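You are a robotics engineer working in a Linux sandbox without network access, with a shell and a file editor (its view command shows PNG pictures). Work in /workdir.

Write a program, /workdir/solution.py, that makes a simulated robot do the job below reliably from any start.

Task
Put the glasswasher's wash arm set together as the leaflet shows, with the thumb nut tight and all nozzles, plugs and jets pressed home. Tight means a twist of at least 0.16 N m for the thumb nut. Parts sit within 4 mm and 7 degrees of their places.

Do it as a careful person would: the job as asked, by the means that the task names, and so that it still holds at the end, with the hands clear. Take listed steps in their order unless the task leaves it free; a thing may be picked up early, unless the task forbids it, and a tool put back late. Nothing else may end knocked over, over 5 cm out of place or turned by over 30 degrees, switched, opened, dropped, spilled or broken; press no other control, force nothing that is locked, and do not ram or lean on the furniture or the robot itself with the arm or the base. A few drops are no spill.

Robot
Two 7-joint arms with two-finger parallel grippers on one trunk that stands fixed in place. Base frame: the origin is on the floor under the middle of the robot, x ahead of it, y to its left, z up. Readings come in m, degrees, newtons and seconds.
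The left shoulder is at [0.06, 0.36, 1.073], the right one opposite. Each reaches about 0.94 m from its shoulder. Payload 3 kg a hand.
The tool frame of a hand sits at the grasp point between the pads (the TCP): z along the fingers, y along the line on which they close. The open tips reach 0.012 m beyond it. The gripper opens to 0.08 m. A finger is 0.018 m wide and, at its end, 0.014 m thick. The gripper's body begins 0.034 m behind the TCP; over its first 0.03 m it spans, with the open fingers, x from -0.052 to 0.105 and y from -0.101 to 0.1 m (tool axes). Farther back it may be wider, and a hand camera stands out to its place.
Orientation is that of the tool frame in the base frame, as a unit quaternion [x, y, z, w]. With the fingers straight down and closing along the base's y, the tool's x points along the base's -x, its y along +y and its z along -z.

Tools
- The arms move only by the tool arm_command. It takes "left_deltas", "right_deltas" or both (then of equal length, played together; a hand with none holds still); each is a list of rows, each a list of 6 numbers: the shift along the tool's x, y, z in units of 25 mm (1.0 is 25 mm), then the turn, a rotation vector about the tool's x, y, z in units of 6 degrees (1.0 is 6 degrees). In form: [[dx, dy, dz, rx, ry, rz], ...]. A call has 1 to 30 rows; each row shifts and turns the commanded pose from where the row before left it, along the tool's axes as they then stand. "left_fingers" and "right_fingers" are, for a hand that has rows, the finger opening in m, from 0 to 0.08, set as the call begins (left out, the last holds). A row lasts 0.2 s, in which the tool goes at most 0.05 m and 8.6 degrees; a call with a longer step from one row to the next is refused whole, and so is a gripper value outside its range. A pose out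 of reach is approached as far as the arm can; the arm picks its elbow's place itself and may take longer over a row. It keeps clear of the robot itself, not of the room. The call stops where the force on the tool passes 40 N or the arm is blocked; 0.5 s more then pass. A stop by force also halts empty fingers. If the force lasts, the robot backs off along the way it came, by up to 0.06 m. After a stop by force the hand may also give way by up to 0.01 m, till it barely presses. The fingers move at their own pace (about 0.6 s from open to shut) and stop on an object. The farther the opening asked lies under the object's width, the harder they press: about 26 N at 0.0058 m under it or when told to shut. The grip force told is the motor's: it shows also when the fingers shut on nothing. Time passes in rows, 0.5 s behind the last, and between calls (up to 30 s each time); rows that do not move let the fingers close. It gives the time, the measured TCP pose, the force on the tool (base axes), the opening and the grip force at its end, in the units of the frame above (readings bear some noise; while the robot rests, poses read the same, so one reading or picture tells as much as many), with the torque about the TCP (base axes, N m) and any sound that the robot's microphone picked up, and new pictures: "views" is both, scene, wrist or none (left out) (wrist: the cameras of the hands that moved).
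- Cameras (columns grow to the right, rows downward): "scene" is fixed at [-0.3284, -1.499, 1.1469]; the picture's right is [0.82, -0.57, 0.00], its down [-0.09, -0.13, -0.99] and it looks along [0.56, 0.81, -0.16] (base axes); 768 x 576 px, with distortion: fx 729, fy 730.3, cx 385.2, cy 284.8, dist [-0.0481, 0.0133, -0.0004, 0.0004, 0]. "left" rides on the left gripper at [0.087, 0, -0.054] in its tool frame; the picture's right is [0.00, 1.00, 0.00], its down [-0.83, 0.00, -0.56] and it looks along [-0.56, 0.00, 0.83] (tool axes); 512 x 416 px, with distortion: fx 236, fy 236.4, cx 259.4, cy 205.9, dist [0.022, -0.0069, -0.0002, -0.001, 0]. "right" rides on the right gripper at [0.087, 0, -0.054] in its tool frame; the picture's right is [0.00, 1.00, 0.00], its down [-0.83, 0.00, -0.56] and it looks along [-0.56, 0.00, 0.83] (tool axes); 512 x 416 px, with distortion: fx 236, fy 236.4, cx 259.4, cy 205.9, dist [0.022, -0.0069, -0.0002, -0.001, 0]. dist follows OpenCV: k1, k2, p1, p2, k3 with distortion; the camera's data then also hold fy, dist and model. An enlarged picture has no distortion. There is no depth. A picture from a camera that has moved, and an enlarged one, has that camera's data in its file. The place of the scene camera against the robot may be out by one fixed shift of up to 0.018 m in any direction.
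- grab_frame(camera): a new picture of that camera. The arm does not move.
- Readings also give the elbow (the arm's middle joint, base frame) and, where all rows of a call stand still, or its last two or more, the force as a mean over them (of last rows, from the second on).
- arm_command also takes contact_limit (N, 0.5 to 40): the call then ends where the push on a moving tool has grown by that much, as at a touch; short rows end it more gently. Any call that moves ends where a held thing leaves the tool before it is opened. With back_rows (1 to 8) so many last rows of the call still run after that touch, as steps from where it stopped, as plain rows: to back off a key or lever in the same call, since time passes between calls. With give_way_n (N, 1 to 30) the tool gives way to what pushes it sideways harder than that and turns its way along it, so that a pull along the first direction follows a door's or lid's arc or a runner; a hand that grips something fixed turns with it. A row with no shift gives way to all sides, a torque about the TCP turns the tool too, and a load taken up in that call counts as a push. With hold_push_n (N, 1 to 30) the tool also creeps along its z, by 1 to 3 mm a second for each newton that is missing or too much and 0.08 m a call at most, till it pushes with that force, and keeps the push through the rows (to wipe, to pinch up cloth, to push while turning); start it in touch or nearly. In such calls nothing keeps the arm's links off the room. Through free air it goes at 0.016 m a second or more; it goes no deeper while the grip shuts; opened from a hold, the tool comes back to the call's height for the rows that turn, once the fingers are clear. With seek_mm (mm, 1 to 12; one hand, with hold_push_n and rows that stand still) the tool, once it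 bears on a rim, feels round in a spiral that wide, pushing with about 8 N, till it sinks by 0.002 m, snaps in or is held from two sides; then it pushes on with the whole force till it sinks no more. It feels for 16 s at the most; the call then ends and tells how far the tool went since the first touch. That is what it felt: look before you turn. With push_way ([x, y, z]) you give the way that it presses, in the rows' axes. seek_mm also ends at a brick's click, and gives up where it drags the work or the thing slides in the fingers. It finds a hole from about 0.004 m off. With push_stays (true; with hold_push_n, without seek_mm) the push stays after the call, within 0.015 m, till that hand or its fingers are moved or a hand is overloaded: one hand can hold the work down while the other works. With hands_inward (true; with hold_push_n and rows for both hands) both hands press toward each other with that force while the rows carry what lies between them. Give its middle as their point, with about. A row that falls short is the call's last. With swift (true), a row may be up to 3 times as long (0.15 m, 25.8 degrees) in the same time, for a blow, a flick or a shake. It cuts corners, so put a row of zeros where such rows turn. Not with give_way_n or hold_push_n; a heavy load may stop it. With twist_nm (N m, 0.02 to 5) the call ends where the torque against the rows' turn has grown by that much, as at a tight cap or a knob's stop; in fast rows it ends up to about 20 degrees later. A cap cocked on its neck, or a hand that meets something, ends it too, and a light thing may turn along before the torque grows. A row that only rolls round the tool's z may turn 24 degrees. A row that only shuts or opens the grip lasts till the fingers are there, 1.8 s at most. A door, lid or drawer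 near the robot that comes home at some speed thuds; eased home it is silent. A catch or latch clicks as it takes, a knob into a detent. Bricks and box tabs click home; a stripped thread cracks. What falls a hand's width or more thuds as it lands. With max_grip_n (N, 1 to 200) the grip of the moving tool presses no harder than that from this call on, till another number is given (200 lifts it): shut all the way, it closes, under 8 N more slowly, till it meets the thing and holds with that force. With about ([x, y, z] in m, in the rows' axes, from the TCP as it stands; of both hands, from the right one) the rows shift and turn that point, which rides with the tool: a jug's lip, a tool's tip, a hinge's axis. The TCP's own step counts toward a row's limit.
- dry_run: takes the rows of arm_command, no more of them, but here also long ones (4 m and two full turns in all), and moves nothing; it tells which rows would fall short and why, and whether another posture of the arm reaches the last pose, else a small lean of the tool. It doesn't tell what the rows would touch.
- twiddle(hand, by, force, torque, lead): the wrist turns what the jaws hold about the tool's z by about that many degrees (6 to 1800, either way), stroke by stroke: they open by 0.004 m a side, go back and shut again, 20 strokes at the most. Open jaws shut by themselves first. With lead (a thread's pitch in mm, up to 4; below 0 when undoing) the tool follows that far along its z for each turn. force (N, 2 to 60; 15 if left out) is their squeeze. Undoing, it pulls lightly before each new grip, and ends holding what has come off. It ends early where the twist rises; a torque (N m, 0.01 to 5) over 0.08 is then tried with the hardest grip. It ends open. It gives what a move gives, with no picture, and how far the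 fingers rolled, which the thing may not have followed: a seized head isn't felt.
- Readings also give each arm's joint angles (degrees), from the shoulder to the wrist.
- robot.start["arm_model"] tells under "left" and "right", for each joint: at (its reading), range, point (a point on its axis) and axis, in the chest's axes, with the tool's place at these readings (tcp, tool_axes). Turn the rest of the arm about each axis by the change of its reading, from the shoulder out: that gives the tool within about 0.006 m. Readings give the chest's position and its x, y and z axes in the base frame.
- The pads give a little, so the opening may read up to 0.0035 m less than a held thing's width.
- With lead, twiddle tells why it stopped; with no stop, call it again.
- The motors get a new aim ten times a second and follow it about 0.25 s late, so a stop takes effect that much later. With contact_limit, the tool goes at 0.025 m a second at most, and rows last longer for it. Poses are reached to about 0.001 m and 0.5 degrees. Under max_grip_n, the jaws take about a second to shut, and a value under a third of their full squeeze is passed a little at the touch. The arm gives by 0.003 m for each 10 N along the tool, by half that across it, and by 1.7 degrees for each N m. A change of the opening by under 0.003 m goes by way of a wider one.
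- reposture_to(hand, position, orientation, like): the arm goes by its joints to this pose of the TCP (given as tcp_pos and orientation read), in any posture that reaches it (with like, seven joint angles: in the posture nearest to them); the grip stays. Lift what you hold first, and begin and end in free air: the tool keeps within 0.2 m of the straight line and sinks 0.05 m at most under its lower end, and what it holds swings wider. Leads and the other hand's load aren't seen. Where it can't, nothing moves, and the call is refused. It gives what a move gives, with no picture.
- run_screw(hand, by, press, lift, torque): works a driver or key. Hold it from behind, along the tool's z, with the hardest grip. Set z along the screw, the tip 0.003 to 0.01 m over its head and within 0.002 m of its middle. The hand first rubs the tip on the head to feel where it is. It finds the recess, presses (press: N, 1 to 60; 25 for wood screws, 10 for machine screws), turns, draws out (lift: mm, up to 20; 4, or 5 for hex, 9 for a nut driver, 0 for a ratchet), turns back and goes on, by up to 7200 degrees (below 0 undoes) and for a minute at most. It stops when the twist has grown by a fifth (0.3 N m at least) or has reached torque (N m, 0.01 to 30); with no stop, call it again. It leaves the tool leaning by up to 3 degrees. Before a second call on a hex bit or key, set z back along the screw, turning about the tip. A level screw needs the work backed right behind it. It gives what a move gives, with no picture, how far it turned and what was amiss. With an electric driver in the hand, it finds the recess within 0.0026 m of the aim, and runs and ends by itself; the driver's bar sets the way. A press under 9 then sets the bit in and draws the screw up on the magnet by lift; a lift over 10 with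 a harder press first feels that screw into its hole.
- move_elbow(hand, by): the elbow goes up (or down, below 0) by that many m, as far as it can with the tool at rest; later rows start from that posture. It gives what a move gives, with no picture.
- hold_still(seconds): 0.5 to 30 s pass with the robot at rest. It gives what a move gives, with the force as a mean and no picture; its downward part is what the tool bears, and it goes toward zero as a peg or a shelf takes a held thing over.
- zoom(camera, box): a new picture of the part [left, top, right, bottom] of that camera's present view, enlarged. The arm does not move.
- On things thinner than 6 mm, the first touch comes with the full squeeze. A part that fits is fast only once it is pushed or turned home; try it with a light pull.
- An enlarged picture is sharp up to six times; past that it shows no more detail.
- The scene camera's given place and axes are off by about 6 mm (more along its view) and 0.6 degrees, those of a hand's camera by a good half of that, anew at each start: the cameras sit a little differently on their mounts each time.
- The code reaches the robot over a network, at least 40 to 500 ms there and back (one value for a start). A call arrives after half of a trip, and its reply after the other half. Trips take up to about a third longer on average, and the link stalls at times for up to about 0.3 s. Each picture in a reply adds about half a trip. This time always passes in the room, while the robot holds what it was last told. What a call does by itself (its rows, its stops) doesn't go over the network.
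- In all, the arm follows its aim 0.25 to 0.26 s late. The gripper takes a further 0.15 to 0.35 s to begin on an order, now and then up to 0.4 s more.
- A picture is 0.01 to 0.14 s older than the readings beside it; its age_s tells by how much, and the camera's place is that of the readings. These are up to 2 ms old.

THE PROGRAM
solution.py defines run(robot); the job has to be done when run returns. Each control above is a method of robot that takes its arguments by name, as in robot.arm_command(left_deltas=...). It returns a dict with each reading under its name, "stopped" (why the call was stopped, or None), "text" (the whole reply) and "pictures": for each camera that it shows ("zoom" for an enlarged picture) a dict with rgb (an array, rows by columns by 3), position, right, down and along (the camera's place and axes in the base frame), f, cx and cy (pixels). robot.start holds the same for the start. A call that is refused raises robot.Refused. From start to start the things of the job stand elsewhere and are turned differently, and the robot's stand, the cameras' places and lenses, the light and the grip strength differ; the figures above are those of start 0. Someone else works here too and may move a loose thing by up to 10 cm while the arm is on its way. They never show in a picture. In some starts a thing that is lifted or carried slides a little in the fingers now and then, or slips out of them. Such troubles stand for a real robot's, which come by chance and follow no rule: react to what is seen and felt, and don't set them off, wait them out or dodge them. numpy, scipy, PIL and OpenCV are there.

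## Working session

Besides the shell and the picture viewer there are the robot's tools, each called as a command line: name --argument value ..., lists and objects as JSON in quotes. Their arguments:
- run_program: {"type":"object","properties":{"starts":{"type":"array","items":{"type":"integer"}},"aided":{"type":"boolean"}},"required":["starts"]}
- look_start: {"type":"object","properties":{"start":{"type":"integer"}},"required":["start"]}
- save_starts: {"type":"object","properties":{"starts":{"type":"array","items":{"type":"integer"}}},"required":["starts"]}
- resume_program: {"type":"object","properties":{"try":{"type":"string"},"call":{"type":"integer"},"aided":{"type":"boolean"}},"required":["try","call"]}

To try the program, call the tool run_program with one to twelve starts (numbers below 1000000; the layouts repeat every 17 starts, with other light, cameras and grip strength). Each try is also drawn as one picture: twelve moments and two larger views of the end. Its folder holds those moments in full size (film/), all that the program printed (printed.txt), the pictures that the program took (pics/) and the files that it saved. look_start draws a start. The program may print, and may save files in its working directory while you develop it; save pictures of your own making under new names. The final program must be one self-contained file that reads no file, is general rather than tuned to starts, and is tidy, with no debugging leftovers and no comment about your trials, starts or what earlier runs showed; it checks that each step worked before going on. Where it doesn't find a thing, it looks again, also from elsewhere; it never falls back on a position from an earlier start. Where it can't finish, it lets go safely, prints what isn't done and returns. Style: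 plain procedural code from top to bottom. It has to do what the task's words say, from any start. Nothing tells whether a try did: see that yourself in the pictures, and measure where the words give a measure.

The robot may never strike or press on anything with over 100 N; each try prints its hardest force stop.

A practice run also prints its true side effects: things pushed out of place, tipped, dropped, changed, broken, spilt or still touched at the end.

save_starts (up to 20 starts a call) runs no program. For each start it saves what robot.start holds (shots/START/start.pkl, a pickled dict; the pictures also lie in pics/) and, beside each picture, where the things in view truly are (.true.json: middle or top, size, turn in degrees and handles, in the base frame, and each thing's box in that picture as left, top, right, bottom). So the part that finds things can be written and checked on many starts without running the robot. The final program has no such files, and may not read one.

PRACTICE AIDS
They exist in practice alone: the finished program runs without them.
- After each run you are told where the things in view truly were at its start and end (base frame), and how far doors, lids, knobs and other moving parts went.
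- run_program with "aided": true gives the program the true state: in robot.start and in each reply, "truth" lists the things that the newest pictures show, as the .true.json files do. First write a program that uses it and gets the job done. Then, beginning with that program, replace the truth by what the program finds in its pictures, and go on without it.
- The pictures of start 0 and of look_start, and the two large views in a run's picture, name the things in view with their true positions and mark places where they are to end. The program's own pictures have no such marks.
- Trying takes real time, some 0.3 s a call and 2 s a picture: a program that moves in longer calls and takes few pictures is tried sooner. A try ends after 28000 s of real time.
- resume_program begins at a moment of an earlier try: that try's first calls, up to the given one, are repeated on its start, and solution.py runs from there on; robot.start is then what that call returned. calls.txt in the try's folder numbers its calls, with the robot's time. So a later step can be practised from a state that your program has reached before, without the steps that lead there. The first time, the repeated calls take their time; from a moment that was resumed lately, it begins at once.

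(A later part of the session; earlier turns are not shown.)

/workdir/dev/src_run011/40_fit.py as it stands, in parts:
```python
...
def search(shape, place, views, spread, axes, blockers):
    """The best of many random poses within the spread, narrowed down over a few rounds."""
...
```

```bash
cd /workdir && cat src/60_find* dev/devlog.py dev/p2.py dev/ed.py
```

```text
# ---------------------------------------------------------------- telling things by their colour and outline

HUES = {"nozzle": (195, 250), "plug": (-20, 18), "jet": (26, 116), "tray": (116, 170)}
GRID = 2 * MM
# A part on its side lies level or, if it is short enough, also dips onto its foot by so many degrees.
DIPS = {"plug": (0, 25), "nut": (0, 20)}


def hsv(view):
    if "hsv" not in view:
        view["hsv"] = cv2.cvtColor(smooth(view) * rig["white"][view["hand"]] / 255, cv2.COLOR_RGB2HSV)
    return np.moveaxis(view["hsv"], -1, 0)


def coloured(view, kind):
    """Which pixels have the colour of this kind of thing."""
    hue, saturation, value = hsv(view)
    if kind in HUES:
        low, high = HUES[kind]
        return (np.abs(wrap(hue - (low + high) / 2)) < (high - low) / 2) & (saturation > 0.28) & (value > 0.06)
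    if kind in ("nut", "strainer"):
        span = int(0.09 * view["f"] / (view["camera"][2, 3] - bench["table"]))
        return (saturation < 0.25) & (value < 0.75 * cv2.blur(value, (span, span)))
    return saturation < 0.2


def cover(view, bodies):
    """The pixels that these convex bodies, each given by its points, cover in a view."""
    mask = np.zeros(view["rgb"].shape[:2], np.uint8)
    for body in bodies:
        corners = cv2.convexHull(np.round(project(view, body) * 16).astype(np.int32))
        cv2.fillConvexPoly(mask, corners, 1, shift=4)
    return mask > 0


def bodies_of(shape, place):
    rings = [circle(*ring, 2 * MM) for ring in shape["profile"]]
    bodies = [corners_of(box[None]) for box in shape["boxes"]] + [np.vstack(pair) for pair in zip(rings, rings[1:])]
    return [apply(place, body) for body in bodies]


def grown(mask, pixels):
    return cv2.dilate(mask.astype(np.uint8), np.ones((2 * pixels + 1, 2 * pixels + 1))) > 0


def middle_pixel(mask):
    return np.argwhere(mask).mean(axis=0)[::-1]


def hidden(view, things):
    """The pixels that show the fingers, their load, the leaflet or one of these things, but for the hub's foot."""
    bodies = [bench["leaflet"]]
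    for shape, place in view["in front"]:
        bodies += bodies_of(shape, place)
    for thing in things:
        bodies += bodies_of(SHAPES[thing["kind"]], thing["place"])[3 * (thing["kind"] == "hub"):]
    return grown(cover(view, bodies), 4) | (view["rgb"].max(axis=-1) == 0)


def rested(kind, middle, rotation):
    """The pose of a thing, turned like this, that rests on the floor under this middle."""
    position = middle - rotation @ bounds(kind).mean(axis=0)
    position[2] = floor_at(middle) - (skin(kind) @ rotation[2]).min()
    return pose(position, rotation)


def attitude(place):
    return "upright" if place[2, 2] > 0.75 else "upside down" if place[2, 2] < -0.75 else "lying"


def on_table(points, margin=0.0):
    local = apply(inverse(bench["station"]), points)
    return (local[..., 0] > margin - 0.22) & (local[..., 0] < 0.42 - margin) & (np.abs(local[..., 1]) < 0.62 - margin)


def patches(view, kind, known):
    """The patches of a view that have the colour and about the size of this kind of small part."""
    mask = cv2.medianBlur(np.uint8(coloured(view, kind) & ~hidden(view, known)), 3)
    count, labels, stats, middles = cv2.connectedComponentsWithStats(cv2.morphologyEx(mask, cv2.MORPH_CLOSE, np.ones((3, 3))))
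    low, high = bounds(kind)
    found = []
    for label in range(1, count):
        point = at_height(view, middles[label], bench["table"] + 0.014)
        scale = view["f"] / apply(inverse(view["camera"]), point)[2]
        if on_table(point) and 0.3 < stats[label, 4] / ((high - low)[0] * scale) ** 2 < 5:
            corner = np.maximum(middles[label] - 0.03 * scale, 0).astype(int)
            window = tuple(slice(start, start + int(0.06 * scale)) for start in corner[::-1])
            own = binary_fill_holes(labels[window] == label)
            if own.any():
                found.append({"point": point, "mask": own, "rgb": own, "f": view["f"], "camera": view["camera"],
                              "middle": view["middle"] - corner})
    return found


def lay_onto(kind, rotation, patch):
    """Where a part that rests turned like this must be to make the patch, and how well the outlines then agree."""
    place = rested(kind, patch["point"], rotation)
    for _ in range(2):
        drawn = cover(patch, bodies_of(SHAPES[kind], place))
        if not drawn.any():
            return place, 0.0
        here, there = at_height(patch, [middle_pixel(drawn), middle_pixel(patch["mask"])], patch["point"][2])
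        place = rested(kind, apply(place, bounds(kind).mean(axis=0)) + there - here, rotation)
    drawn = cover(patch, bodies_of(SHAPES[kind], place))
    return place, (drawn & patch["mask"]).sum() / (drawn | patch["mask"]).sum()


def resting_poses(kind, seen):
    """The ways a small part may rest, with how well each explains these patches of it. The best comes first."""
    rotations = [np.eye(3), turn([1, 0, 0], 180)]
    rotations += [turn(UP, yaw) @ turn([0, 1, 0], 90 - dip) for yaw in range(0, 360, 12) for dip in DIPS.get(kind, [0])]
    poses = []
    for rotation in rotations:
        places, agreements = zip(*[lay_onto(kind, rotation, patch) for patch in seen])
        poses.append((np.mean(agreements) + 0.04 * (rotation[2, 2] > 0.9), places[0]))
    return sorted(poses, key=first, reverse=True)


def find_small(kind, views, known):
    """Nozzles, plugs, jets or the nut, as a list of (how sure, pose)."""
    found = [patch for view in views for patch in patches(view, kind, known)]
    found.sort(key=lambda patch: np.linalg.norm(patch["point"] - patch["camera"][:3, 3]))
    results = []
    while found:
        same = [np.linalg.norm(patch["point"] - found[0]["point"]) < 0.015 for patch in found]
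        results.append(resting_poses(kind, list(itertools.compress(found, same))[:3])[0])
        found = list(itertools.compress(found, np.logical_not(same)))
    return results


def edges_from_above(views, height, known):
    """A grid over the bench at this height, with the views' edges on it and the share of green."""
    xs, ys = np.meshgrid(np.arange(-0.24, 0.44, GRID), np.arange(-0.7, 0.7, GRID))
    grid = np.dstack([xs, ys, np.full(xs.shape, height)]) + bench["station"][:3, 3]
    total, weights = 0, 1e-4
    for view in views:
        pixels = project(view, grid)
        free = sample(np.float32(~hidden(view, known)), pixels) > 0.99
        weight = free * np.exp(-((grid - view["camera"][:3, 3])[..., :2] ** 2).sum(axis=-1, keepdims=True) / 0.22 ** 2)
        layers = [edge_field(sample(smooth(view), pixels)), sample(np.float32(coloured(view, "tray")), pixels)]
        total, weights = total + weight * np.dstack(layers), weights + weight
    return grid, cv2.GaussianBlur(np.float32(total / weights), (0, 0), 1.2)


def likely_spots(kind, roll, views, known, count):
    """Where the edges of a part's upper face best match the edges seen from above, as a list of poses."""
    points, ways = (vectors @ turn([1, 0, 0], roll).T for vectors in outline(SHAPES[kind], 5 * UP, 1 * MM))
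    points -= [0, points[:, 1].mean(), min(points[:, 2].min(), 0)]
    top = {"hub": 12 * MM, "wash arm": 16 * MM, "nut": 25.8 * MM}.get(kind, points[:, 2].max())
    grid, layers = edges_from_above(views, top + (6 if kind in ARMS else 2) * MM, known)
    on_top = (np.abs(points[:, 2] - top) < 1.5 * MM) & (np.abs(ways[:, 2]) < 0.1)
    points, ways = points[on_top], ways[on_top]
    reach = int(np.linalg.norm(points[:, :2], axis=1).max() / GRID) + 2
    layers = cv2.copyMakeBorder(layers, reach, reach, reach, reach, cv2.BORDER_CONSTANT)
    best, yaws = np.full(grid.shape[:2], -1.0), np.zeros(grid.shape[:2])
    for yaw in range(0, 180, 2) if kind in ARMS else [0]:
        kernel = np.zeros((2 * reach + 1, 2 * reach + 1, 3), np.float32)
        wx, wy, _ = (ways @ turn(UP, yaw).T).T
        for share, values in ((1, [wy * wy - wx * wx, -2 * wx * wy, 0 * wx]), (0.75, [0 * wx, 0 * wx, 0 * wx - 0.15])):
            columns, rows, _ = np.round(points * share @ turn(UP, yaw).T / GRID).astype(int).T + reach
            np.add.at(kernel, (rows, columns), np.transpose(values) / len(points))
        score = cv2.matchTemplate(layers, kernel, cv2.TM_CCORR)
        yaws[score > best] = yaw
        best = np.maximum(best, score)
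    best[~on_table(grid, 0.014)] = -1
    spots = []
    for _ in range(count):
        at = np.unravel_index(best.argmax(), best.shape)
        spots.append(rested(kind, grid[at], turn(UP, yaws[at]) @ turn([1, 0, 0], roll)))
        best[np.linalg.norm(grid - grid[at], axis=-1) < 0.02 + reach * GRID / 3] = -1
    return spots


def nearest(views, point, count=2):
    return sorted(views, key=lambda view: np.linalg.norm(view["camera"][:3, 3] - point))[:count]


def colour_match(kind, place, view):
    """How well (0 to 1) a part's outline, put at this place, is filled with its colour. Of a peg, its head counts."""
    drawn = cover(view, bodies_of(SHAPES[kind], place)[3 * (kind in PEGS):])
    enough = 0.8 if kind in (*ARMS, "hub") else 0.45
    return min(coloured(view, kind)[drawn].mean() / enough, 1) if drawn.any() else 0.0


def rolled(kind, place, degrees):
    middle = pose([0, 0, section_of(kind)[1] / 2])
    return place @ middle @ pose(rotation=turn([1, 0, 0], degrees)) @ inverse(middle)


def edge_support(shape, place, views):
    """The share of a shape's edges, put at this place, that the views show."""
    return refine(shape, place, views, np.full(6, 1e-6), np.eye(3), (), place)[1]


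def fit_arm(kind, spot, rolls, views):
    """How sure it is that an arm lies near this spot, rolled by about one of these angles, and its pose."""
    axes = turn(UP, bearing(spot[:3, 0]))
    best = (None, -1)
    for roll in rolls:
        start = rolled(kind, shifted(spot, 4 * MM * UP), roll)
        best = max(best, fit(SHAPES[kind], start, views, (8, 6, 8), (18, 3, 2), axes), key=second)
        if best[1] > 0.87:
            break
    lines = SHAPES[kind]["lines"]
    ends = dict(SHAPES[kind], rims=[], lines=lines[np.abs(lines[:, :, 0].mean(axis=1)) > 0.1])
    return best[1] * min(edge_support(ends, best[0], views) / 0.5, 1), best[0]


def find_large(kind, views, known):
    """The hub, the arms, the strainer, the rings or the nut, as a list of (how sure, pose)."""
    results = []
    for roll in (0, 90) if kind == "rinse arm" else (0,):
        for spot in likely_spots(kind, roll, views, known, 2 * COUNTS[kind] + 1):
            near = nearest(views, spot[:3, 3])
            if kind in ARMS:
                sure, place = fit_arm(kind, spot, (0,) if roll else (0, 35, -35), near)
            else:
                spot[2, 3] = bench["table"] if kind == "hub" else spot[2, 3]
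                sure, place = max((fit(SHAPES[kind], spot, [view], (5, 5, 0), 0)[::-1] for view in near), key=first)
            results.append((sure * colour_match(kind, place, near[0]), place))
            if sum(sure > 0.78 for sure, _ in results) == COUNTS[kind]:
                return results
    return results


# ---- dev logging
import pickle as _pk, time as _tm, sys as _sy, traceback as _tb
_LOG=open('log.txt','w'); _REC=open('rec.pkl','wb'); _N=[0]; _V=[0]; _DEPTH=[0]; _TRUTH=[None]
def _fmt(x):
    if isinstance(x,dict) and 'kind' in x: return f"<{x['kind']} {np.round(x['place'][:3,3]*1000,1).tolist()}>"
    if isinstance(x,np.ndarray) and x.shape==(4,4): return f"P{np.round(x[:3,3]*1000,1).tolist()}z{np.round(x[:3,2],3).tolist()}y{bearing(x[:3,0]):.1f}"
    if isinstance(x,np.ndarray): return str(np.round(x,4).tolist()) if x.size<10 else f'arr{x.shape}'
    if isinstance(x,(float,np.floating)): return str(round(float(x),4))
    if isinstance(x,dict): return f"v{x.get('id','?')}"
    if isinstance(x,(list,tuple)): return '('+', '.join(map(_fmt,x[:6]))+')'
    return str(x)
def dbg(*a): print(' '*_DEPTH[0]+' '.join(map(_fmt,a)),file=_LOG,flush=True)
def _rec(**k): _pk.dump(dict(k,n=_N[0]),_REC); _REC.flush()
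_call=call; _CAP=1400; _OVER=[]; _WALL={}; _T0=_tm.time()
class _Stop(Exception): pass
def call(control,**a):
    if _N[0]>_CAP and not _OVER: _OVER.append(1); raise _Stop()
    w0=_tm.time()
    try: r=_call(control,**a)
    except Exception as e:
        dbg('REFUSED',control,e); raise
    _N[0]+=1; _WALL[control]=_WALL.get(control,np.zeros(2))+[1,_tm.time()-w0]
    if r.get('truth'): _TRUTH[0]=r['truth']
    if control in('zoom','grab_frame'): return r
    extra=[l for l in r['text'].split('\n') if not l.startswith(('left_','right_','chest','time_s','left joints','right joints'))]
    hs=[h for h in HANDS if h+'_deltas' in a or a.get('hand')==h] or HANDS
    o=' '.join(f"{k.replace('left_','').replace('right_','').replace('deltas','n')}={len(v) if k.endswith('deltas') else _fmt(v)}" for k,v in a.items())
    s=f"#{_N[0]} t={r.get('time_s')} {control.replace('arm_command','')} {o} "
    if control!='dry_run':
      for h in hs: s+=f"| {h[0]} p{np.round(np.array(r[h+'_tcp_pos'])*1000,1).tolist()} F{r[h+'_ft_force']} T{r[h+'_torque']} w{r[h+'_grip_width']*1000:.1f} g{r[h+'_finger_force']} q{[round(x) for x in r[h+'_joint angles']]}"
    dbg(s, r.get('stopped') or '', *extra)
    return r
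def _keep_view(v):
    if 'id' not in v:
        _V[0]+=1; v['id']=_V[0]
        meta={k:x for k,x in v.items() if k not in('rgb','smooth','edges','hsv','in front')}
        meta['opening']=opening(v['hand']); meta['load']=[(next(k for k in SHAPES if SHAPES[k] is b),q) for b,q in v['in front'][1:]]
        _rec(what='view',view=meta,truth=_TRUTH[0],jpg=cv2.imencode('.jpg',np.clip(v['rgb'],0,255).astype('u1'),[1,96,cv2.IMWRITE_JPEG_SAMPLING_FACTOR,cv2.IMWRITE_JPEG_SAMPLING_FACTOR_444])[1])
    return v
def _wrap_view(f):
    def g(*a,**k): return _keep_view(f(*a,**k))
    return g
look=_wrap_view(look); look_over=_wrap_view(look_over); look_wide=_wrap_view(look_wide)
_fit=fit
def fit(shape,place,views,shift,tilt,axes=np.eye(3),blockers=()):
    p,s=_fit(shape,place,views,shift,tilt,axes,blockers)
    kind=next((k for k in SHAPES if SHAPES[k] is shape),'other'); who=_sy._getframe(1).f_code.co_name
    if who.startswith('<'): who=_sy._getframe(2).f_code.co_name
    ids=[v.get('id') for v in views]
    _rec(what='fit',kind=kind,who=who,start=place,place=p,support=s,ids=ids,shift=shift,tilt=tilt,axes=axes,blockers=[(next((k for k in SHAPES if SHAPES[k] is b),None),q) for b,q in blockers])
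    if not _QUIET[0]:
        t=''
        if _TRUTH[0] and kind!='other':
            m=middle_of(dict(kind=kind,place=p)); c=[x for x in _TRUTH[0] if _NAMES.get(x['name'])==kind and 'centre' in x]
            if c:
                e=min((m-x['centre'] for x in c),key=np.linalg.norm)*1000
                t=f"err{np.round(e,1).tolist()}" if np.linalg.norm(e)<30 else 'err?'
        dbg(f"fit {who} {kind} v{ids} s={s:.2f} d{np.round((p-place)[:3,3]*1000,1).tolist()} r{np.round(rotation_vector(p[:3,:3]@place[:3,:3].T),1).tolist()} {t}")
    return p,s
_NAMES={'spindle hub':'hub','intake strainer':'strainer','bearing ring':'ring','wash arm':'wash arm','rinse arm':'rinse arm','thumb nut':'nut','wash nozzle':'nozzle','flushing plug':'plug','rinse jet':'jet'}
_QUIET=[0]; _TR=[]; _SAME=4
def _state(tag): _rec(what='state',tag=tag,bench={k:v for k,v in bench.items() if k not in('fixed','leaflet')},rig={k:v for k,v in rig.items() if k not in('robot','reading','lens')},reading={k:v for k,v in rig['reading'].items() if k!='pictures'})
def _trace(name,quiet=False,state=False):
    f=globals()[name]
    def g(*a,**k):
        if state: _state(name)
        if not quiet: dbg('>',name,*a)
        _DEPTH[0]+=1; _QUIET[0]+=quiet; t=_tm.process_time()
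        try: r=f(*a,**k)
        except Trouble as e:
            if not hasattr(e,'seen'):
                e.seen=1; dbg('!! TROUBLE',name,e); _TR.append((str(e),sum(bool(t.get('home')) for t in bench['things'])))
                if _SAME and _TR.count(_TR[-1])>=_SAME and not _OVER: _OVER.append(1); raise _Stop()
            raise
        finally: _DEPTH[0]-=1; _QUIET[0]-=quiet
        if r is not None or quiet: dbg('<',name,r if name not in('views_from_above',) else '',f'{_tm.process_time()-t:.1f}s')
        if name=='recognise':
            for th in bench['things']: dbg('  ',th,th['place'][:3,2],'on' if th.get('on') else '')
        return r
    globals()[name]=g
for _n in 'calibrate survey feel_table feel_height measure_hub examine inspect_side take put_down withdraw spin_arms slide_on start_nut tighten_nut insert press_home peg_over_hole press_in peg_height height_over_seat add_part ease_over work_past unwind'.split():
    if _n in globals(): _trace(_n,state=_n in('put_down','insert','take','press_home','examine','slide_on','height_over_seat','peg_height','measure_hub','start_nut','topple','spin_arms'))
for _n in 'recognise best_spin best_resting_place'.split(): _trace(_n,quiet=True,state=True)
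_run=run
def run(robot):
    try: _run(robot)
    except _Stop: print('dev cap reached')
    except BaseException:
        dbg(_tb.format_exc()); raise
    finally:
        _state('end'); dbg('calls',_N[0],'views',_V[0],'cpu',_tm.process_time(),'wall',_tm.time()-_T0,'rss',__import__('resource').getrusage(0).ru_maxrss//1000,str({k:np.round(v).tolist() for k,v in _WALL.items()}))
from off import *
def desc(tool,hand):
    z=tool[:3,2]; return f"tw{twist(hand,tool):.0f} lean{angle_between(z,-UP):.0f}"
for s in map(int,sys.argv[1:]):
    b,r=pickle.load(open(f'/workdir/dev/bench{s}.pkl','rb')); bench.clear(); bench.update(b); rig.update(r)
    rig['aim']={h:pose([.33,.47*SIDE[h],1.07],hand_rotation()) for h in HANDS}
    def sethand(h,p,w):
        rig['aim'][h]=p; rig['reading'].update({h+'_tcp_pos':p[:3,3],h+'_orientation':Rotation.from_matrix(p[:3,:3]).as_quat(),h+'_grip_width':w})
    for h in HANDS: sethand(h,rig['aim'][h],.08)
    inv={1:'plug',5:'jet',7:'nozzle'}.get(s)
    if inv: th=things_of(inv)[0]; th['place']=rested(inv,middle_of(th),turn([1,0,0],180))
    print('== start',s,things_of('hub')[0]['place'][:3,3]); T0=time.time()
    for kind in [k for k,_ in STACK]+[k for k in PEGS for _ in range(COUNTS[k])]:
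        thing=next_part(kind); o=f'{kind:9s}'; odd=False
        for rnd in range(5):
            t0=time.time()
            for direct in (True,False):
                (cost,hand,tool),spin=best_spin(lambda:best_grasp(thing,direct))
                if cost<(12+6*rnd if direct else np.inf): break
            o+=f" | {attitude(thing['place'])[:3]} {'D' if direct else 'I'} {cost:.1f} {hand} spin{spin} {desc(tool,hand) if tool is not None else ''} {time.time()-t0:.1f}s"
            odd|=cost>5 or spin!=0 or not direct or attitude(thing['place'])!='upright'
            if tool is None: o+=' FAIL'; break
            if spin: w=mounted('wash arm')[0]; put_at(w,w['place']@pose(rotation=turn(UP,spin)))
            thing.update({'held':hand,'in hand':inverse(tool)@thing['place']}); sethand(hand,shifted(tool,.035*UP),span(thing,tool))
            t0=time.time(); (cost,base,seat),spin=best_spin(lambda:best_seat(hand,thing,obstacles()))
            if np.isfinite(cost):
                odd|=spin!=0
                if spin: w=mounted('wash arm')[0]; put_at(w,w['place']@pose(rotation=turn(UP,spin))); cost,base,seat=best_seat(hand,thing,obstacles())
                t1=time.time(); way=route(hand,tool_for(thing,seat,.05),opening(hand))
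                o+=f" -> {cost:.1f} spin{spin} {desc(tool_for(thing,seat),hand)} {t1-t0:.1f}s route {time.time()-t1:.1f}s"+(f" yaw{bearing(seat[:3,0]):.0f}" if kind in ARMS else '')
                thing.update(held=None,on=base,place=seat); break
            tool,place=best_resting_place(hand,thing); o+=f" -> down {desc(tool,hand)} {place[:3,3].round(2)} {time.time()-t0:.1f}s"
            thing.update(held=None,place=place)
        if odd: print(o,flush=True)
    print(f'   total {time.time()-T0:.0f}s',flush=True)
def sub(f,a,b,n=1):
    p='/workdir/src/'+f+'.py' if '/' not in f else f
    import glob
    if '/' not in f: p=glob.glob('/workdir/src/'+f+'*.py')[0]
    s=open(p).read(); assert s.count(a)==n,(f,s.count(a),a); open(p,'w').write(s.replace(a,b))
def fun(f,name,new):
    import glob,re
    p=glob.glob('/workdir/src/'+f+'*.py')[0]; s=open(p).read()
    m=re.search(r'^def '+name+r'\(.*?(?=^\S|\Z)',s,re.S|re.M); assert m,name
    old=m.group(0); tail=old[len(old.rstrip('\n')):]
    open(p,'w').write(s[:m.start()]+(new.strip('\n')+tail if new.strip() else '')+s[m.end():])
```

```bash
cd /workdir && cat dev/kin.py dev/mv.py dev/lv.sh dev/mk.sh; cat dev/xlib.py | head -60; nproc; free -g
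```

```text
from off import *
import glob,re
S=pickle.load(open('/workdir/shots/0/start.pkl','rb'))
AM=S['arm_model']; rig['reading']=S
def fk(hand,q):
    M=AM[hand]; T=np.eye(4); pts=[]
    for p,ax,at,a in zip(np.array(M['point']),M['axis'],M['at'],q):
        pts.append(apply(T,p))
        T=T@pose(p)@pose(rotation=turn(ax,a-at))@pose(-p)
    tool=T@pose(M['tcp'],Rotation.from_matrix(np.array(M['tool_axes']).T).as_matrix())
    return shifted(tool,np.array(S['chest position'])),np.array(pts)+S['chest position']
def logged(pat):
    for f in sorted(glob.glob(f'/workdir/runs/{pat}/log.txt')):
        for l in open(f):
            for m in re.finditer(r'\| ([lr]) p\[([^]]*)\].*? q\[([^]]*)\]',l):
                yield f.split('/')[3],l.split()[0],{'l':'left','r':'right'}[m[1]],np.array(eval(m[3])),np.array(eval(m[2]))/1000,'out of reach' in l
from rec import *
import glob,re
# mv.py RUN : level moves of things that no hand held
for d in sorted(glob.glob(f'/workdir/runs/{sys.argv[1]}_start*')):
    s=d.split('start')[-1]; R=Rec(sys.argv[1],s); known={}
    out=[]
    for i,v in R.views.items():
        if not v['truth']: continue
        cur={}
        for x in v['truth']:
            if 'centre' in x: cur.setdefault(x['name'],[]).append(np.array(x['centre']))
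        for name,L in cur.items():
            K=known.setdefault(name,[])
            for c in L:
                if c[2]>0.76 and name!='spindle hub': continue
                if all(np.linalg.norm(c-k)>0.012 for k in K):
                    if i>8 or name=='spindle hub' and K:
                        near=min(K,key=lambda k:np.linalg.norm(k-c)) if K else None
                        out.append(f"{name}@#{v['n']} {c.tolist()} d={np.linalg.norm(near-c) if K else -1:.3f} tcp{np.round(v['view']['tool'][:3,3],2).tolist()}")
                    K.append(c)
    print(s,*out,sep='\n   ')
#!/bin/bash
# lv.sh RUN START line0 line1 [width]: log lines with joints
sed -n "$3,$4p" /workdir/runs/$1_start$2/log.txt | grep -v "^ *<[a-z]" | sed 's/ T\[[^]]*\]//; s/, /,/g; s/ t=[0-9.]*//; s/the force on the tool changed by as much as was asked/TOUCH/; s/; the commanded pose is now the measured one//; s/contact_limit/cl/; s/stops so far.*//; s/^ *//; s/ push_way=([^)]*)//; s/ g[0-9.]* q/ q/; s/stopped in row/row/; s/ (\(left\|right\) hand)//' | cut -c1-${5:-170}
#!/bin/bash
cd /workdir; cat src/*.py $( [ -n "$1" ] && echo dev/devlog.py ) $( [ -n "$1" ] && [ "$1" != log ] && echo dev/$1.py ) > solution.py; python3 -m py_compile solution.py && wc -l solution.py
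import numpy as np, cv2, pickle, time
from scipy.spatial.transform import Rotation as Rot
DOWN=np.array([[-1.,0,0],[0,1,0],[0,0,-1]])
S={}
def rz(a): return Rot.from_euler('z',a,degrees=True).as_matrix()
def ry(a): return Rot.from_euler('y',a,degrees=True).as_matrix()
def rx(a): return Rot.from_euler('x',a,degrees=True).as_matrix()
def ori(yaw=0,pitch=0,roll=0): return rz(yaw)@DOWN@ry(pitch)@rx(roll)
def upd(r):
    if 'left_tcp_pos' in r: S['r']=r
    return r
def pose(h):
    r=S['r']; return np.array(r[h+'_tcp_pos']), Rot.from_quat(r[h+'_orientation']).as_matrix()
def init(robot):
    S['robot']=robot; upd(robot.start)
    for h in('left','right'):
        p,R=pose(h); c=robot.start['pictures'].get(h) if robot.start.get('pictures') else None
        if c is None:
            rr=robot.grab_frame(camera=h); c=rr['pictures'][h]
        S[h+'cmd']=(p,R)
        S[h+'cam']=(R.T@(c['position']-p), R.T@np.array([c['right'],c['down'],c['along']]).T)
def rows_to(p0,R0,p1,R1,step=0.04,turn=8,n=None):
    rv=Rot.from_matrix(R0.T@R1).as_rotvec()
    if n is None: n=max(1,int(np.ceil(max(np.linalg.norm(p1-p0)/step,np.degrees(np.linalg.norm(rv))/turn))))
    rows=[];R=R0
    for i in range(n):
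        rows.append(list(R.T@(p1-p0)/n/0.025)+list(np.degrees(rv)/n/6)); R=R@Rot.from_rotvec(rv/n).as_matrix()
    return [[float(x) for x in r] for r in rows]
def go(h,p,R=None,grip=None,step=0.04,turn=8,still=0,say=True,**kw):
    p0,R0=S[h+'cmd']; p=np.array(p,float); R=R0 if R is None else R
    rows=rows_to(p0,R0,p,R,step,turn)+[[0]*6]*still
    while rows:
        a={h+'_deltas':rows[:30]}; rows=rows[30:]
        if grip is not None: a[h+'_fingers']=grip
        r=upd(S['robot'].arm_command(**a,**kw))
        if r['stopped']: break
    p1,R1=pose(h)
    S[h+'cmd']=(p1,R1) if r['stopped'] or np.linalg.norm(p1-p)>0.006 else (p,R)
    extra=[l for l in r['text'].split('\n') if not l.startswith(('left_','right_','chest','time_s','left joints','right joints'))]
    if say: print(f"t={r['time_s']} go {h} {np.round(p,4)} err {np.round((p1-p)*1000,1)} {np.round(np.degrees(Rot.from_matrix(R.T@R1).as_rotvec()),2)} F {r[h+'_ft_force']} T {r[h+'_torque']} w {r[h+'_grip_width']} {r[h+'_finger_force']} stop {r['stopped']} {extra}")
    return r
def campose(h):
    p,R=pose(h); t,C=S[h+'cam']; return p+R@t, R@C
def zoom_at(h,X,size):
    c,C=campose(h); v=C.T@(np.array(X)-c); u=259.4+236*v[0]/v[2]; w=205.9+236*v[1]/v[2]
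    hh=max(236*size/v[2]/2,416/12); hw=hh*512/416
    u=np.clip(u,hw,512-hw); w=np.clip(w,hh,416-hh)
    r=S['robot'].zoom(camera=h,box=[int(u-hw),int(w-hh),int(u+hw),int(w+hh)])
    return r
def aim(X,dist,yaw,elev,h):
    """tool pose whose camera looks at X from the given elevation (90 = straight down)"""
    t,C=S[h+'cam']
    a=C[:,2]; base=np.degrees(np.arctan2(-a[0],a[2]))
    R=ori(yaw,-( (90-elev)-base))
    c=np.array(X)-R@a*dist
    return c-R@t,R
2
               total        used        free      shared  buff/cache   available
Mem:               3           0           3           0           0           3
Swap:              0           0           0
```

```bash
cd /workdir && grep -h -B3 "REFUSED" runs/016_start28/log.txt | cut -c1-330 | head -24; cat dev/off.py; sed -n 1,60p dev/rec.py
```

```text
  < best_resting_place (P[494.2, 342.8, 759.8]z[0.633, 0.366, -0.682]y30.0, P[516.5, 355.9, 751.7]z[-0.856, -0.518, 0.002]y-175.6) 0.1s
  > unwind left
   #576 t=1183.4  n=10 | l p[379.7, 274.4, 925.0] F[-1.0, -1.1, 0.0] T[0.0, 0.01, 0.04] w13.7 g21.2 q[164, 34, -130, 174, 100, 22, -89]  left hand out of reach, approached as far as the arm can: row 3 (row 3: joint 1, 4 at its end (1 is at the shoulder); short by 0.02 m and 3.0 degrees)
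   REFUSED reposture_to it found no way there; nothing moved
--
  < best_resting_place (P[494.2, 342.8, 759.8]z[0.633, 0.366, -0.682]y30.0, P[516.5, 355.9, 751.7]z[-0.856, -0.518, 0.002]y-175.6) 0.1s
  > unwind left
   #577 t=1184.8  n=8 | l p[380.8, 275.6, 924.8] F[0.5, 0.1, 0.4] T[0.03, 0.0, 0.01] w13.7 g21.1 q[163, 34, -131, 174, 98, 22, -88]  left hand out of reach, approached as far as the arm can: row 1 (row 1: joint 1, 4 at its end (1 is at the shoulder); short by 0.035 m and 6.0 degrees)
   REFUSED reposture_to it found no way there; nothing moved
--
  < best_resting_place (P[494.2, 342.8, 759.8]z[0.633, 0.366, -0.682]y30.0, P[516.5, 355.9, 751.7]z[-0.856, -0.518, 0.002]y-175.6) 0.2s
  > unwind left
   #578 t=1186.4  n=8 | l p[380.6, 276.5, 925.9] F[-0.1, 0.2, 0.4] T[-0.01, -0.02, -0.01] w13.7 g20.8 q[164, 34, -131, 174, 98, 22, -88]  left hand out of reach, approached as far as the arm can: row 1 (row 1: joint 1, 4 at its end (1 is at the shoulder); short by 0.034 m and 6.0 degrees)
   REFUSED reposture_to it found no way there; nothing moved
--
  < best_resting_place (P[494.2, 342.8, 759.8]z[0.633, 0.366, -0.682]y30.0, P[516.5, 355.9, 751.7]z[-0.856, -0.518, 0.002]y-175.6) 0.2s
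  > unwind left
   #579 t=1187.9  n=8 | l p[381.6, 277.5, 925.8] F[0.8, -0.5, -0.2] T[0.03, 0.02, 0.0] w13.7 g21.2 q[163, 34, -131, 174, 97, 22, -87]  left hand out of reach, approached as far as the arm can: row 1 (row 1: joint 1, 4 at its end (1 is at the shoulder); short by 0.034 m and 6.0 degrees)
   REFUSED reposture_to it found no way there; nothing moved
--
  < best_resting_place (P[494.2, 342.8, 759.8]z[0.633, 0.366, -0.682]y30.0, P[516.5, 355.9, 751.7]z[-0.856, -0.518, 0.002]y-175.6) 0.1s
  > unwind left
   #580 t=1189.3  n=8 | l p[381.6, 278.7, 927.1] F[-0.4, -0.4, 0.3] T[-0.02, -0.01, -0.01] w13.7 g21.1 q[163, 34, -131, 174, 95, 22, -86]  left hand out of reach, approached as far as the arm can: row 1 (row 1: joint 1, 4 at its end (1 is at the shoulder); short by 0.035 m and 6.0 degrees)
   REFUSED reposture_to it found no way there; nothing moved
import pickle,glob,sys,os,time
for _f in sorted(glob.glob('/workdir/src/*.py')): exec(compile(open(_f).read(),_f,'exec'))
np.set_printoptions(suppress=True,linewidth=200,precision=3)
def dbg(*a): print(*[np.round(x,4).tolist() if isinstance(x,np.ndarray) else round(float(x),4) if isinstance(x,(float,np.floating)) else x for x in a])
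def keep(*a,**k): pass
def load(d): return pickle.load(open(glob.glob(f'/workdir/runs/{d}')[0]+'/log.pkl','rb'))
def draw(view,items,gamma=0.7,scale=1,blockers=(),text=None):
    im=(255*(view['rgb']/255.)**gamma).astype('u1')
    im=cv2.resize(im,None,fx=scale,fy=scale,interpolation=cv2.INTER_CUBIC if scale>1 else cv2.INTER_AREA)
    for n,(shape,place) in enumerate(items):
        pts,_=visible_edges(shape,place,view,blockers)
        for u in (project(view,pts)+.5)*scale-.5: cv2.circle(im,tuple((u*16).astype(int)),14,[(255,0,255),(255,255,0),(0,255,255)][n%3],-1,cv2.LINE_AA,4)
    im=im[::-1,::-1].copy()
    if text: cv2.putText(im,text,(4,14),0,0.5,(255,0,0),1,cv2.LINE_AA)
    return im
def show(ims,cols=3,name='s'):
    ims=list(ims); H=max(i.shape[0] for i in ims); W=max(i.shape[1] for i in ims)
    ims=[np.pad(i,((0,H-i.shape[0]),(0,W-i.shape[1]),(0,0))) for i in ims]
    while len(ims)%cols: ims.append(np.zeros_like(ims[0]))
    cv2.imwrite(f'/workdir/pics/{name}.png',np.vstack([np.hstack(ims[i:i+cols]) for i in range(0,len(ims),cols)])[...,::-1])
from off import *
class Rec:
    def __init__(s,run,start):
        s.views={}; s.fits=[]; s.states=[]; s.truth={}
        with open(f'/workdir/runs/{run}_start{start}/rec.pkl','rb') as f:
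            while True:
                try: r=pickle.load(f)
                except Exception: break
                if r['what']=='view': s.views[r['view']['id']]=r
                elif r['what']=='fit': s.fits.append(r)
                else: s.states.append(r)
    def view(s,i):
        r=s.views[i]; v=dict(r['view'],rgb=cv2.imdecode(r['jpg'],1))
        v['in front']=[(fingers_shape(v['opening']),v['tool'])]+[(SHAPES[k],p) for k,p in v.get('load',[])]; return v
    def state(s,n,tag=None):
        st=[x for x in s.states if x['n']<=n and tag in(None,x['tag'])][-1]
        st=pickle.loads(pickle.dumps(st)); bench.clear(); bench.update(st['bench']); rig.update(st['rig']); rig['reading']=st['reading']; rig.setdefault('failed',{h:[] for h in HANDS}); furnish(bench['trays']); return st
    def fits_of(s,i): return [f for f in s.fits if f['ids'] and f['ids'][-1]==i or (len(f['ids'])>1 and i in f['ids'])]
    def pic(s,i,scale=1,last=True,plain=False):
        v=s.view(i); F=[f for f in s.fits_of(i) if f['kind']!='other']
        if last: F=list({f['kind']:f for f in F}.values())
        return draw(v,[] if plain else [(SHAPES[f['kind']],f['place']) for f in F],scale=scale*512/v['rgb'].shape[1],text=f"v{i} #{s.views[i]['n']} "+' '.join(f"{f['kind']} {f['support']:.2f}" for f in F))
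if __name__=='__main__':
    # rec.py RUN START ids cols scale [plain]
    R=Rec(sys.argv[1],sys.argv[2]); ids=[]
    for p in sys.argv[3].split(','):
        a,*b=map(int,p.split('-')); ids+=range(a,(b or [a])[0]+1)
    show([R.pic(i,float(sys.argv[5]) if len(sys.argv)>5 else 1,plain=len(sys.argv)>6) for i in ids],int(sys.argv[4]) if len(sys.argv)>4 else 3)
```

```bash
cd /workdir && cat > dev/a.py <<'E'
import re,glob,numpy as np,collections
D=collections.defaultdict(list)
for f in sorted(glob.glob('/workdir/runs/01[156]_start*/log.txt')):
    L=open(f).read().split('\n'); i=0
    for i,l in enumerate(L):
        m=re.match(r'( *)> take (\w+) <([a-z ]+) ',l)
        if not m: continue
        ind=len(m[1]); calls=[]
        for k in L[i+1:]:
            if len(k)-len(k.lstrip())<=ind: break
            if k.strip().startswith('#') and '| '+m[2][0] in k: calls.append(k)
        if len(calls)<6 or 'fingers=0.0 ' not in calls[-2]: continue
        F=lambda k: eval(re.search(r'F(\[[^]]*\])',k)[1])
        D[m[3]].append((F(calls[-1])[2]-F(calls[-5])[2],float(re.search(r' w([0-9.]+)',calls[-1])[1])))
for k,v in D.items():
    v=np.array(v); print(k,len(v),np.percentile(v[:,0],[0,10,50,90,100]).round(1),'w',np.percentile(v[:,1],[0,10,50,90,100]).round(1))
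E
python3 dev/a.py
```

```text
strainer 83 [-1.5 -1.  -0.1  0.9  1.7] w [56.  56.2 56.7 57.2 57.9]
ring 40 [-1.9 -0.7  0.1  1.1  1.9] w [27.4 27.6 28.1 29.  29.6]
wash arm 17 [-3.4 -2.7 -1.5 -0.9 -0.6] w [31.6 31.7 31.8 32.1 32.3]
rinse arm 21 [-2.9 -2.4 -1.6 -1.   1.1] w [ 0.  13.9 21.8 24.7 25.6]
nut 11 [-1.3 -1.2  0.   0.4  0.5] w [32.4 32.4 32.5 32.8 33. ]
nozzle 27 [-2.1 -0.5 -0.1  0.6  1.1] w [13.3 13.6 13.8 14.1 14.2]
plug 21 [-1.  -0.8 -0.2  0.5  1.3] w [20.1 20.3 20.7 20.9 22.4]
jet 30 [-4.1 -1.  -0.1  0.4  1.5] w [10.7 10.8 11.1 11.5 22.2]
```

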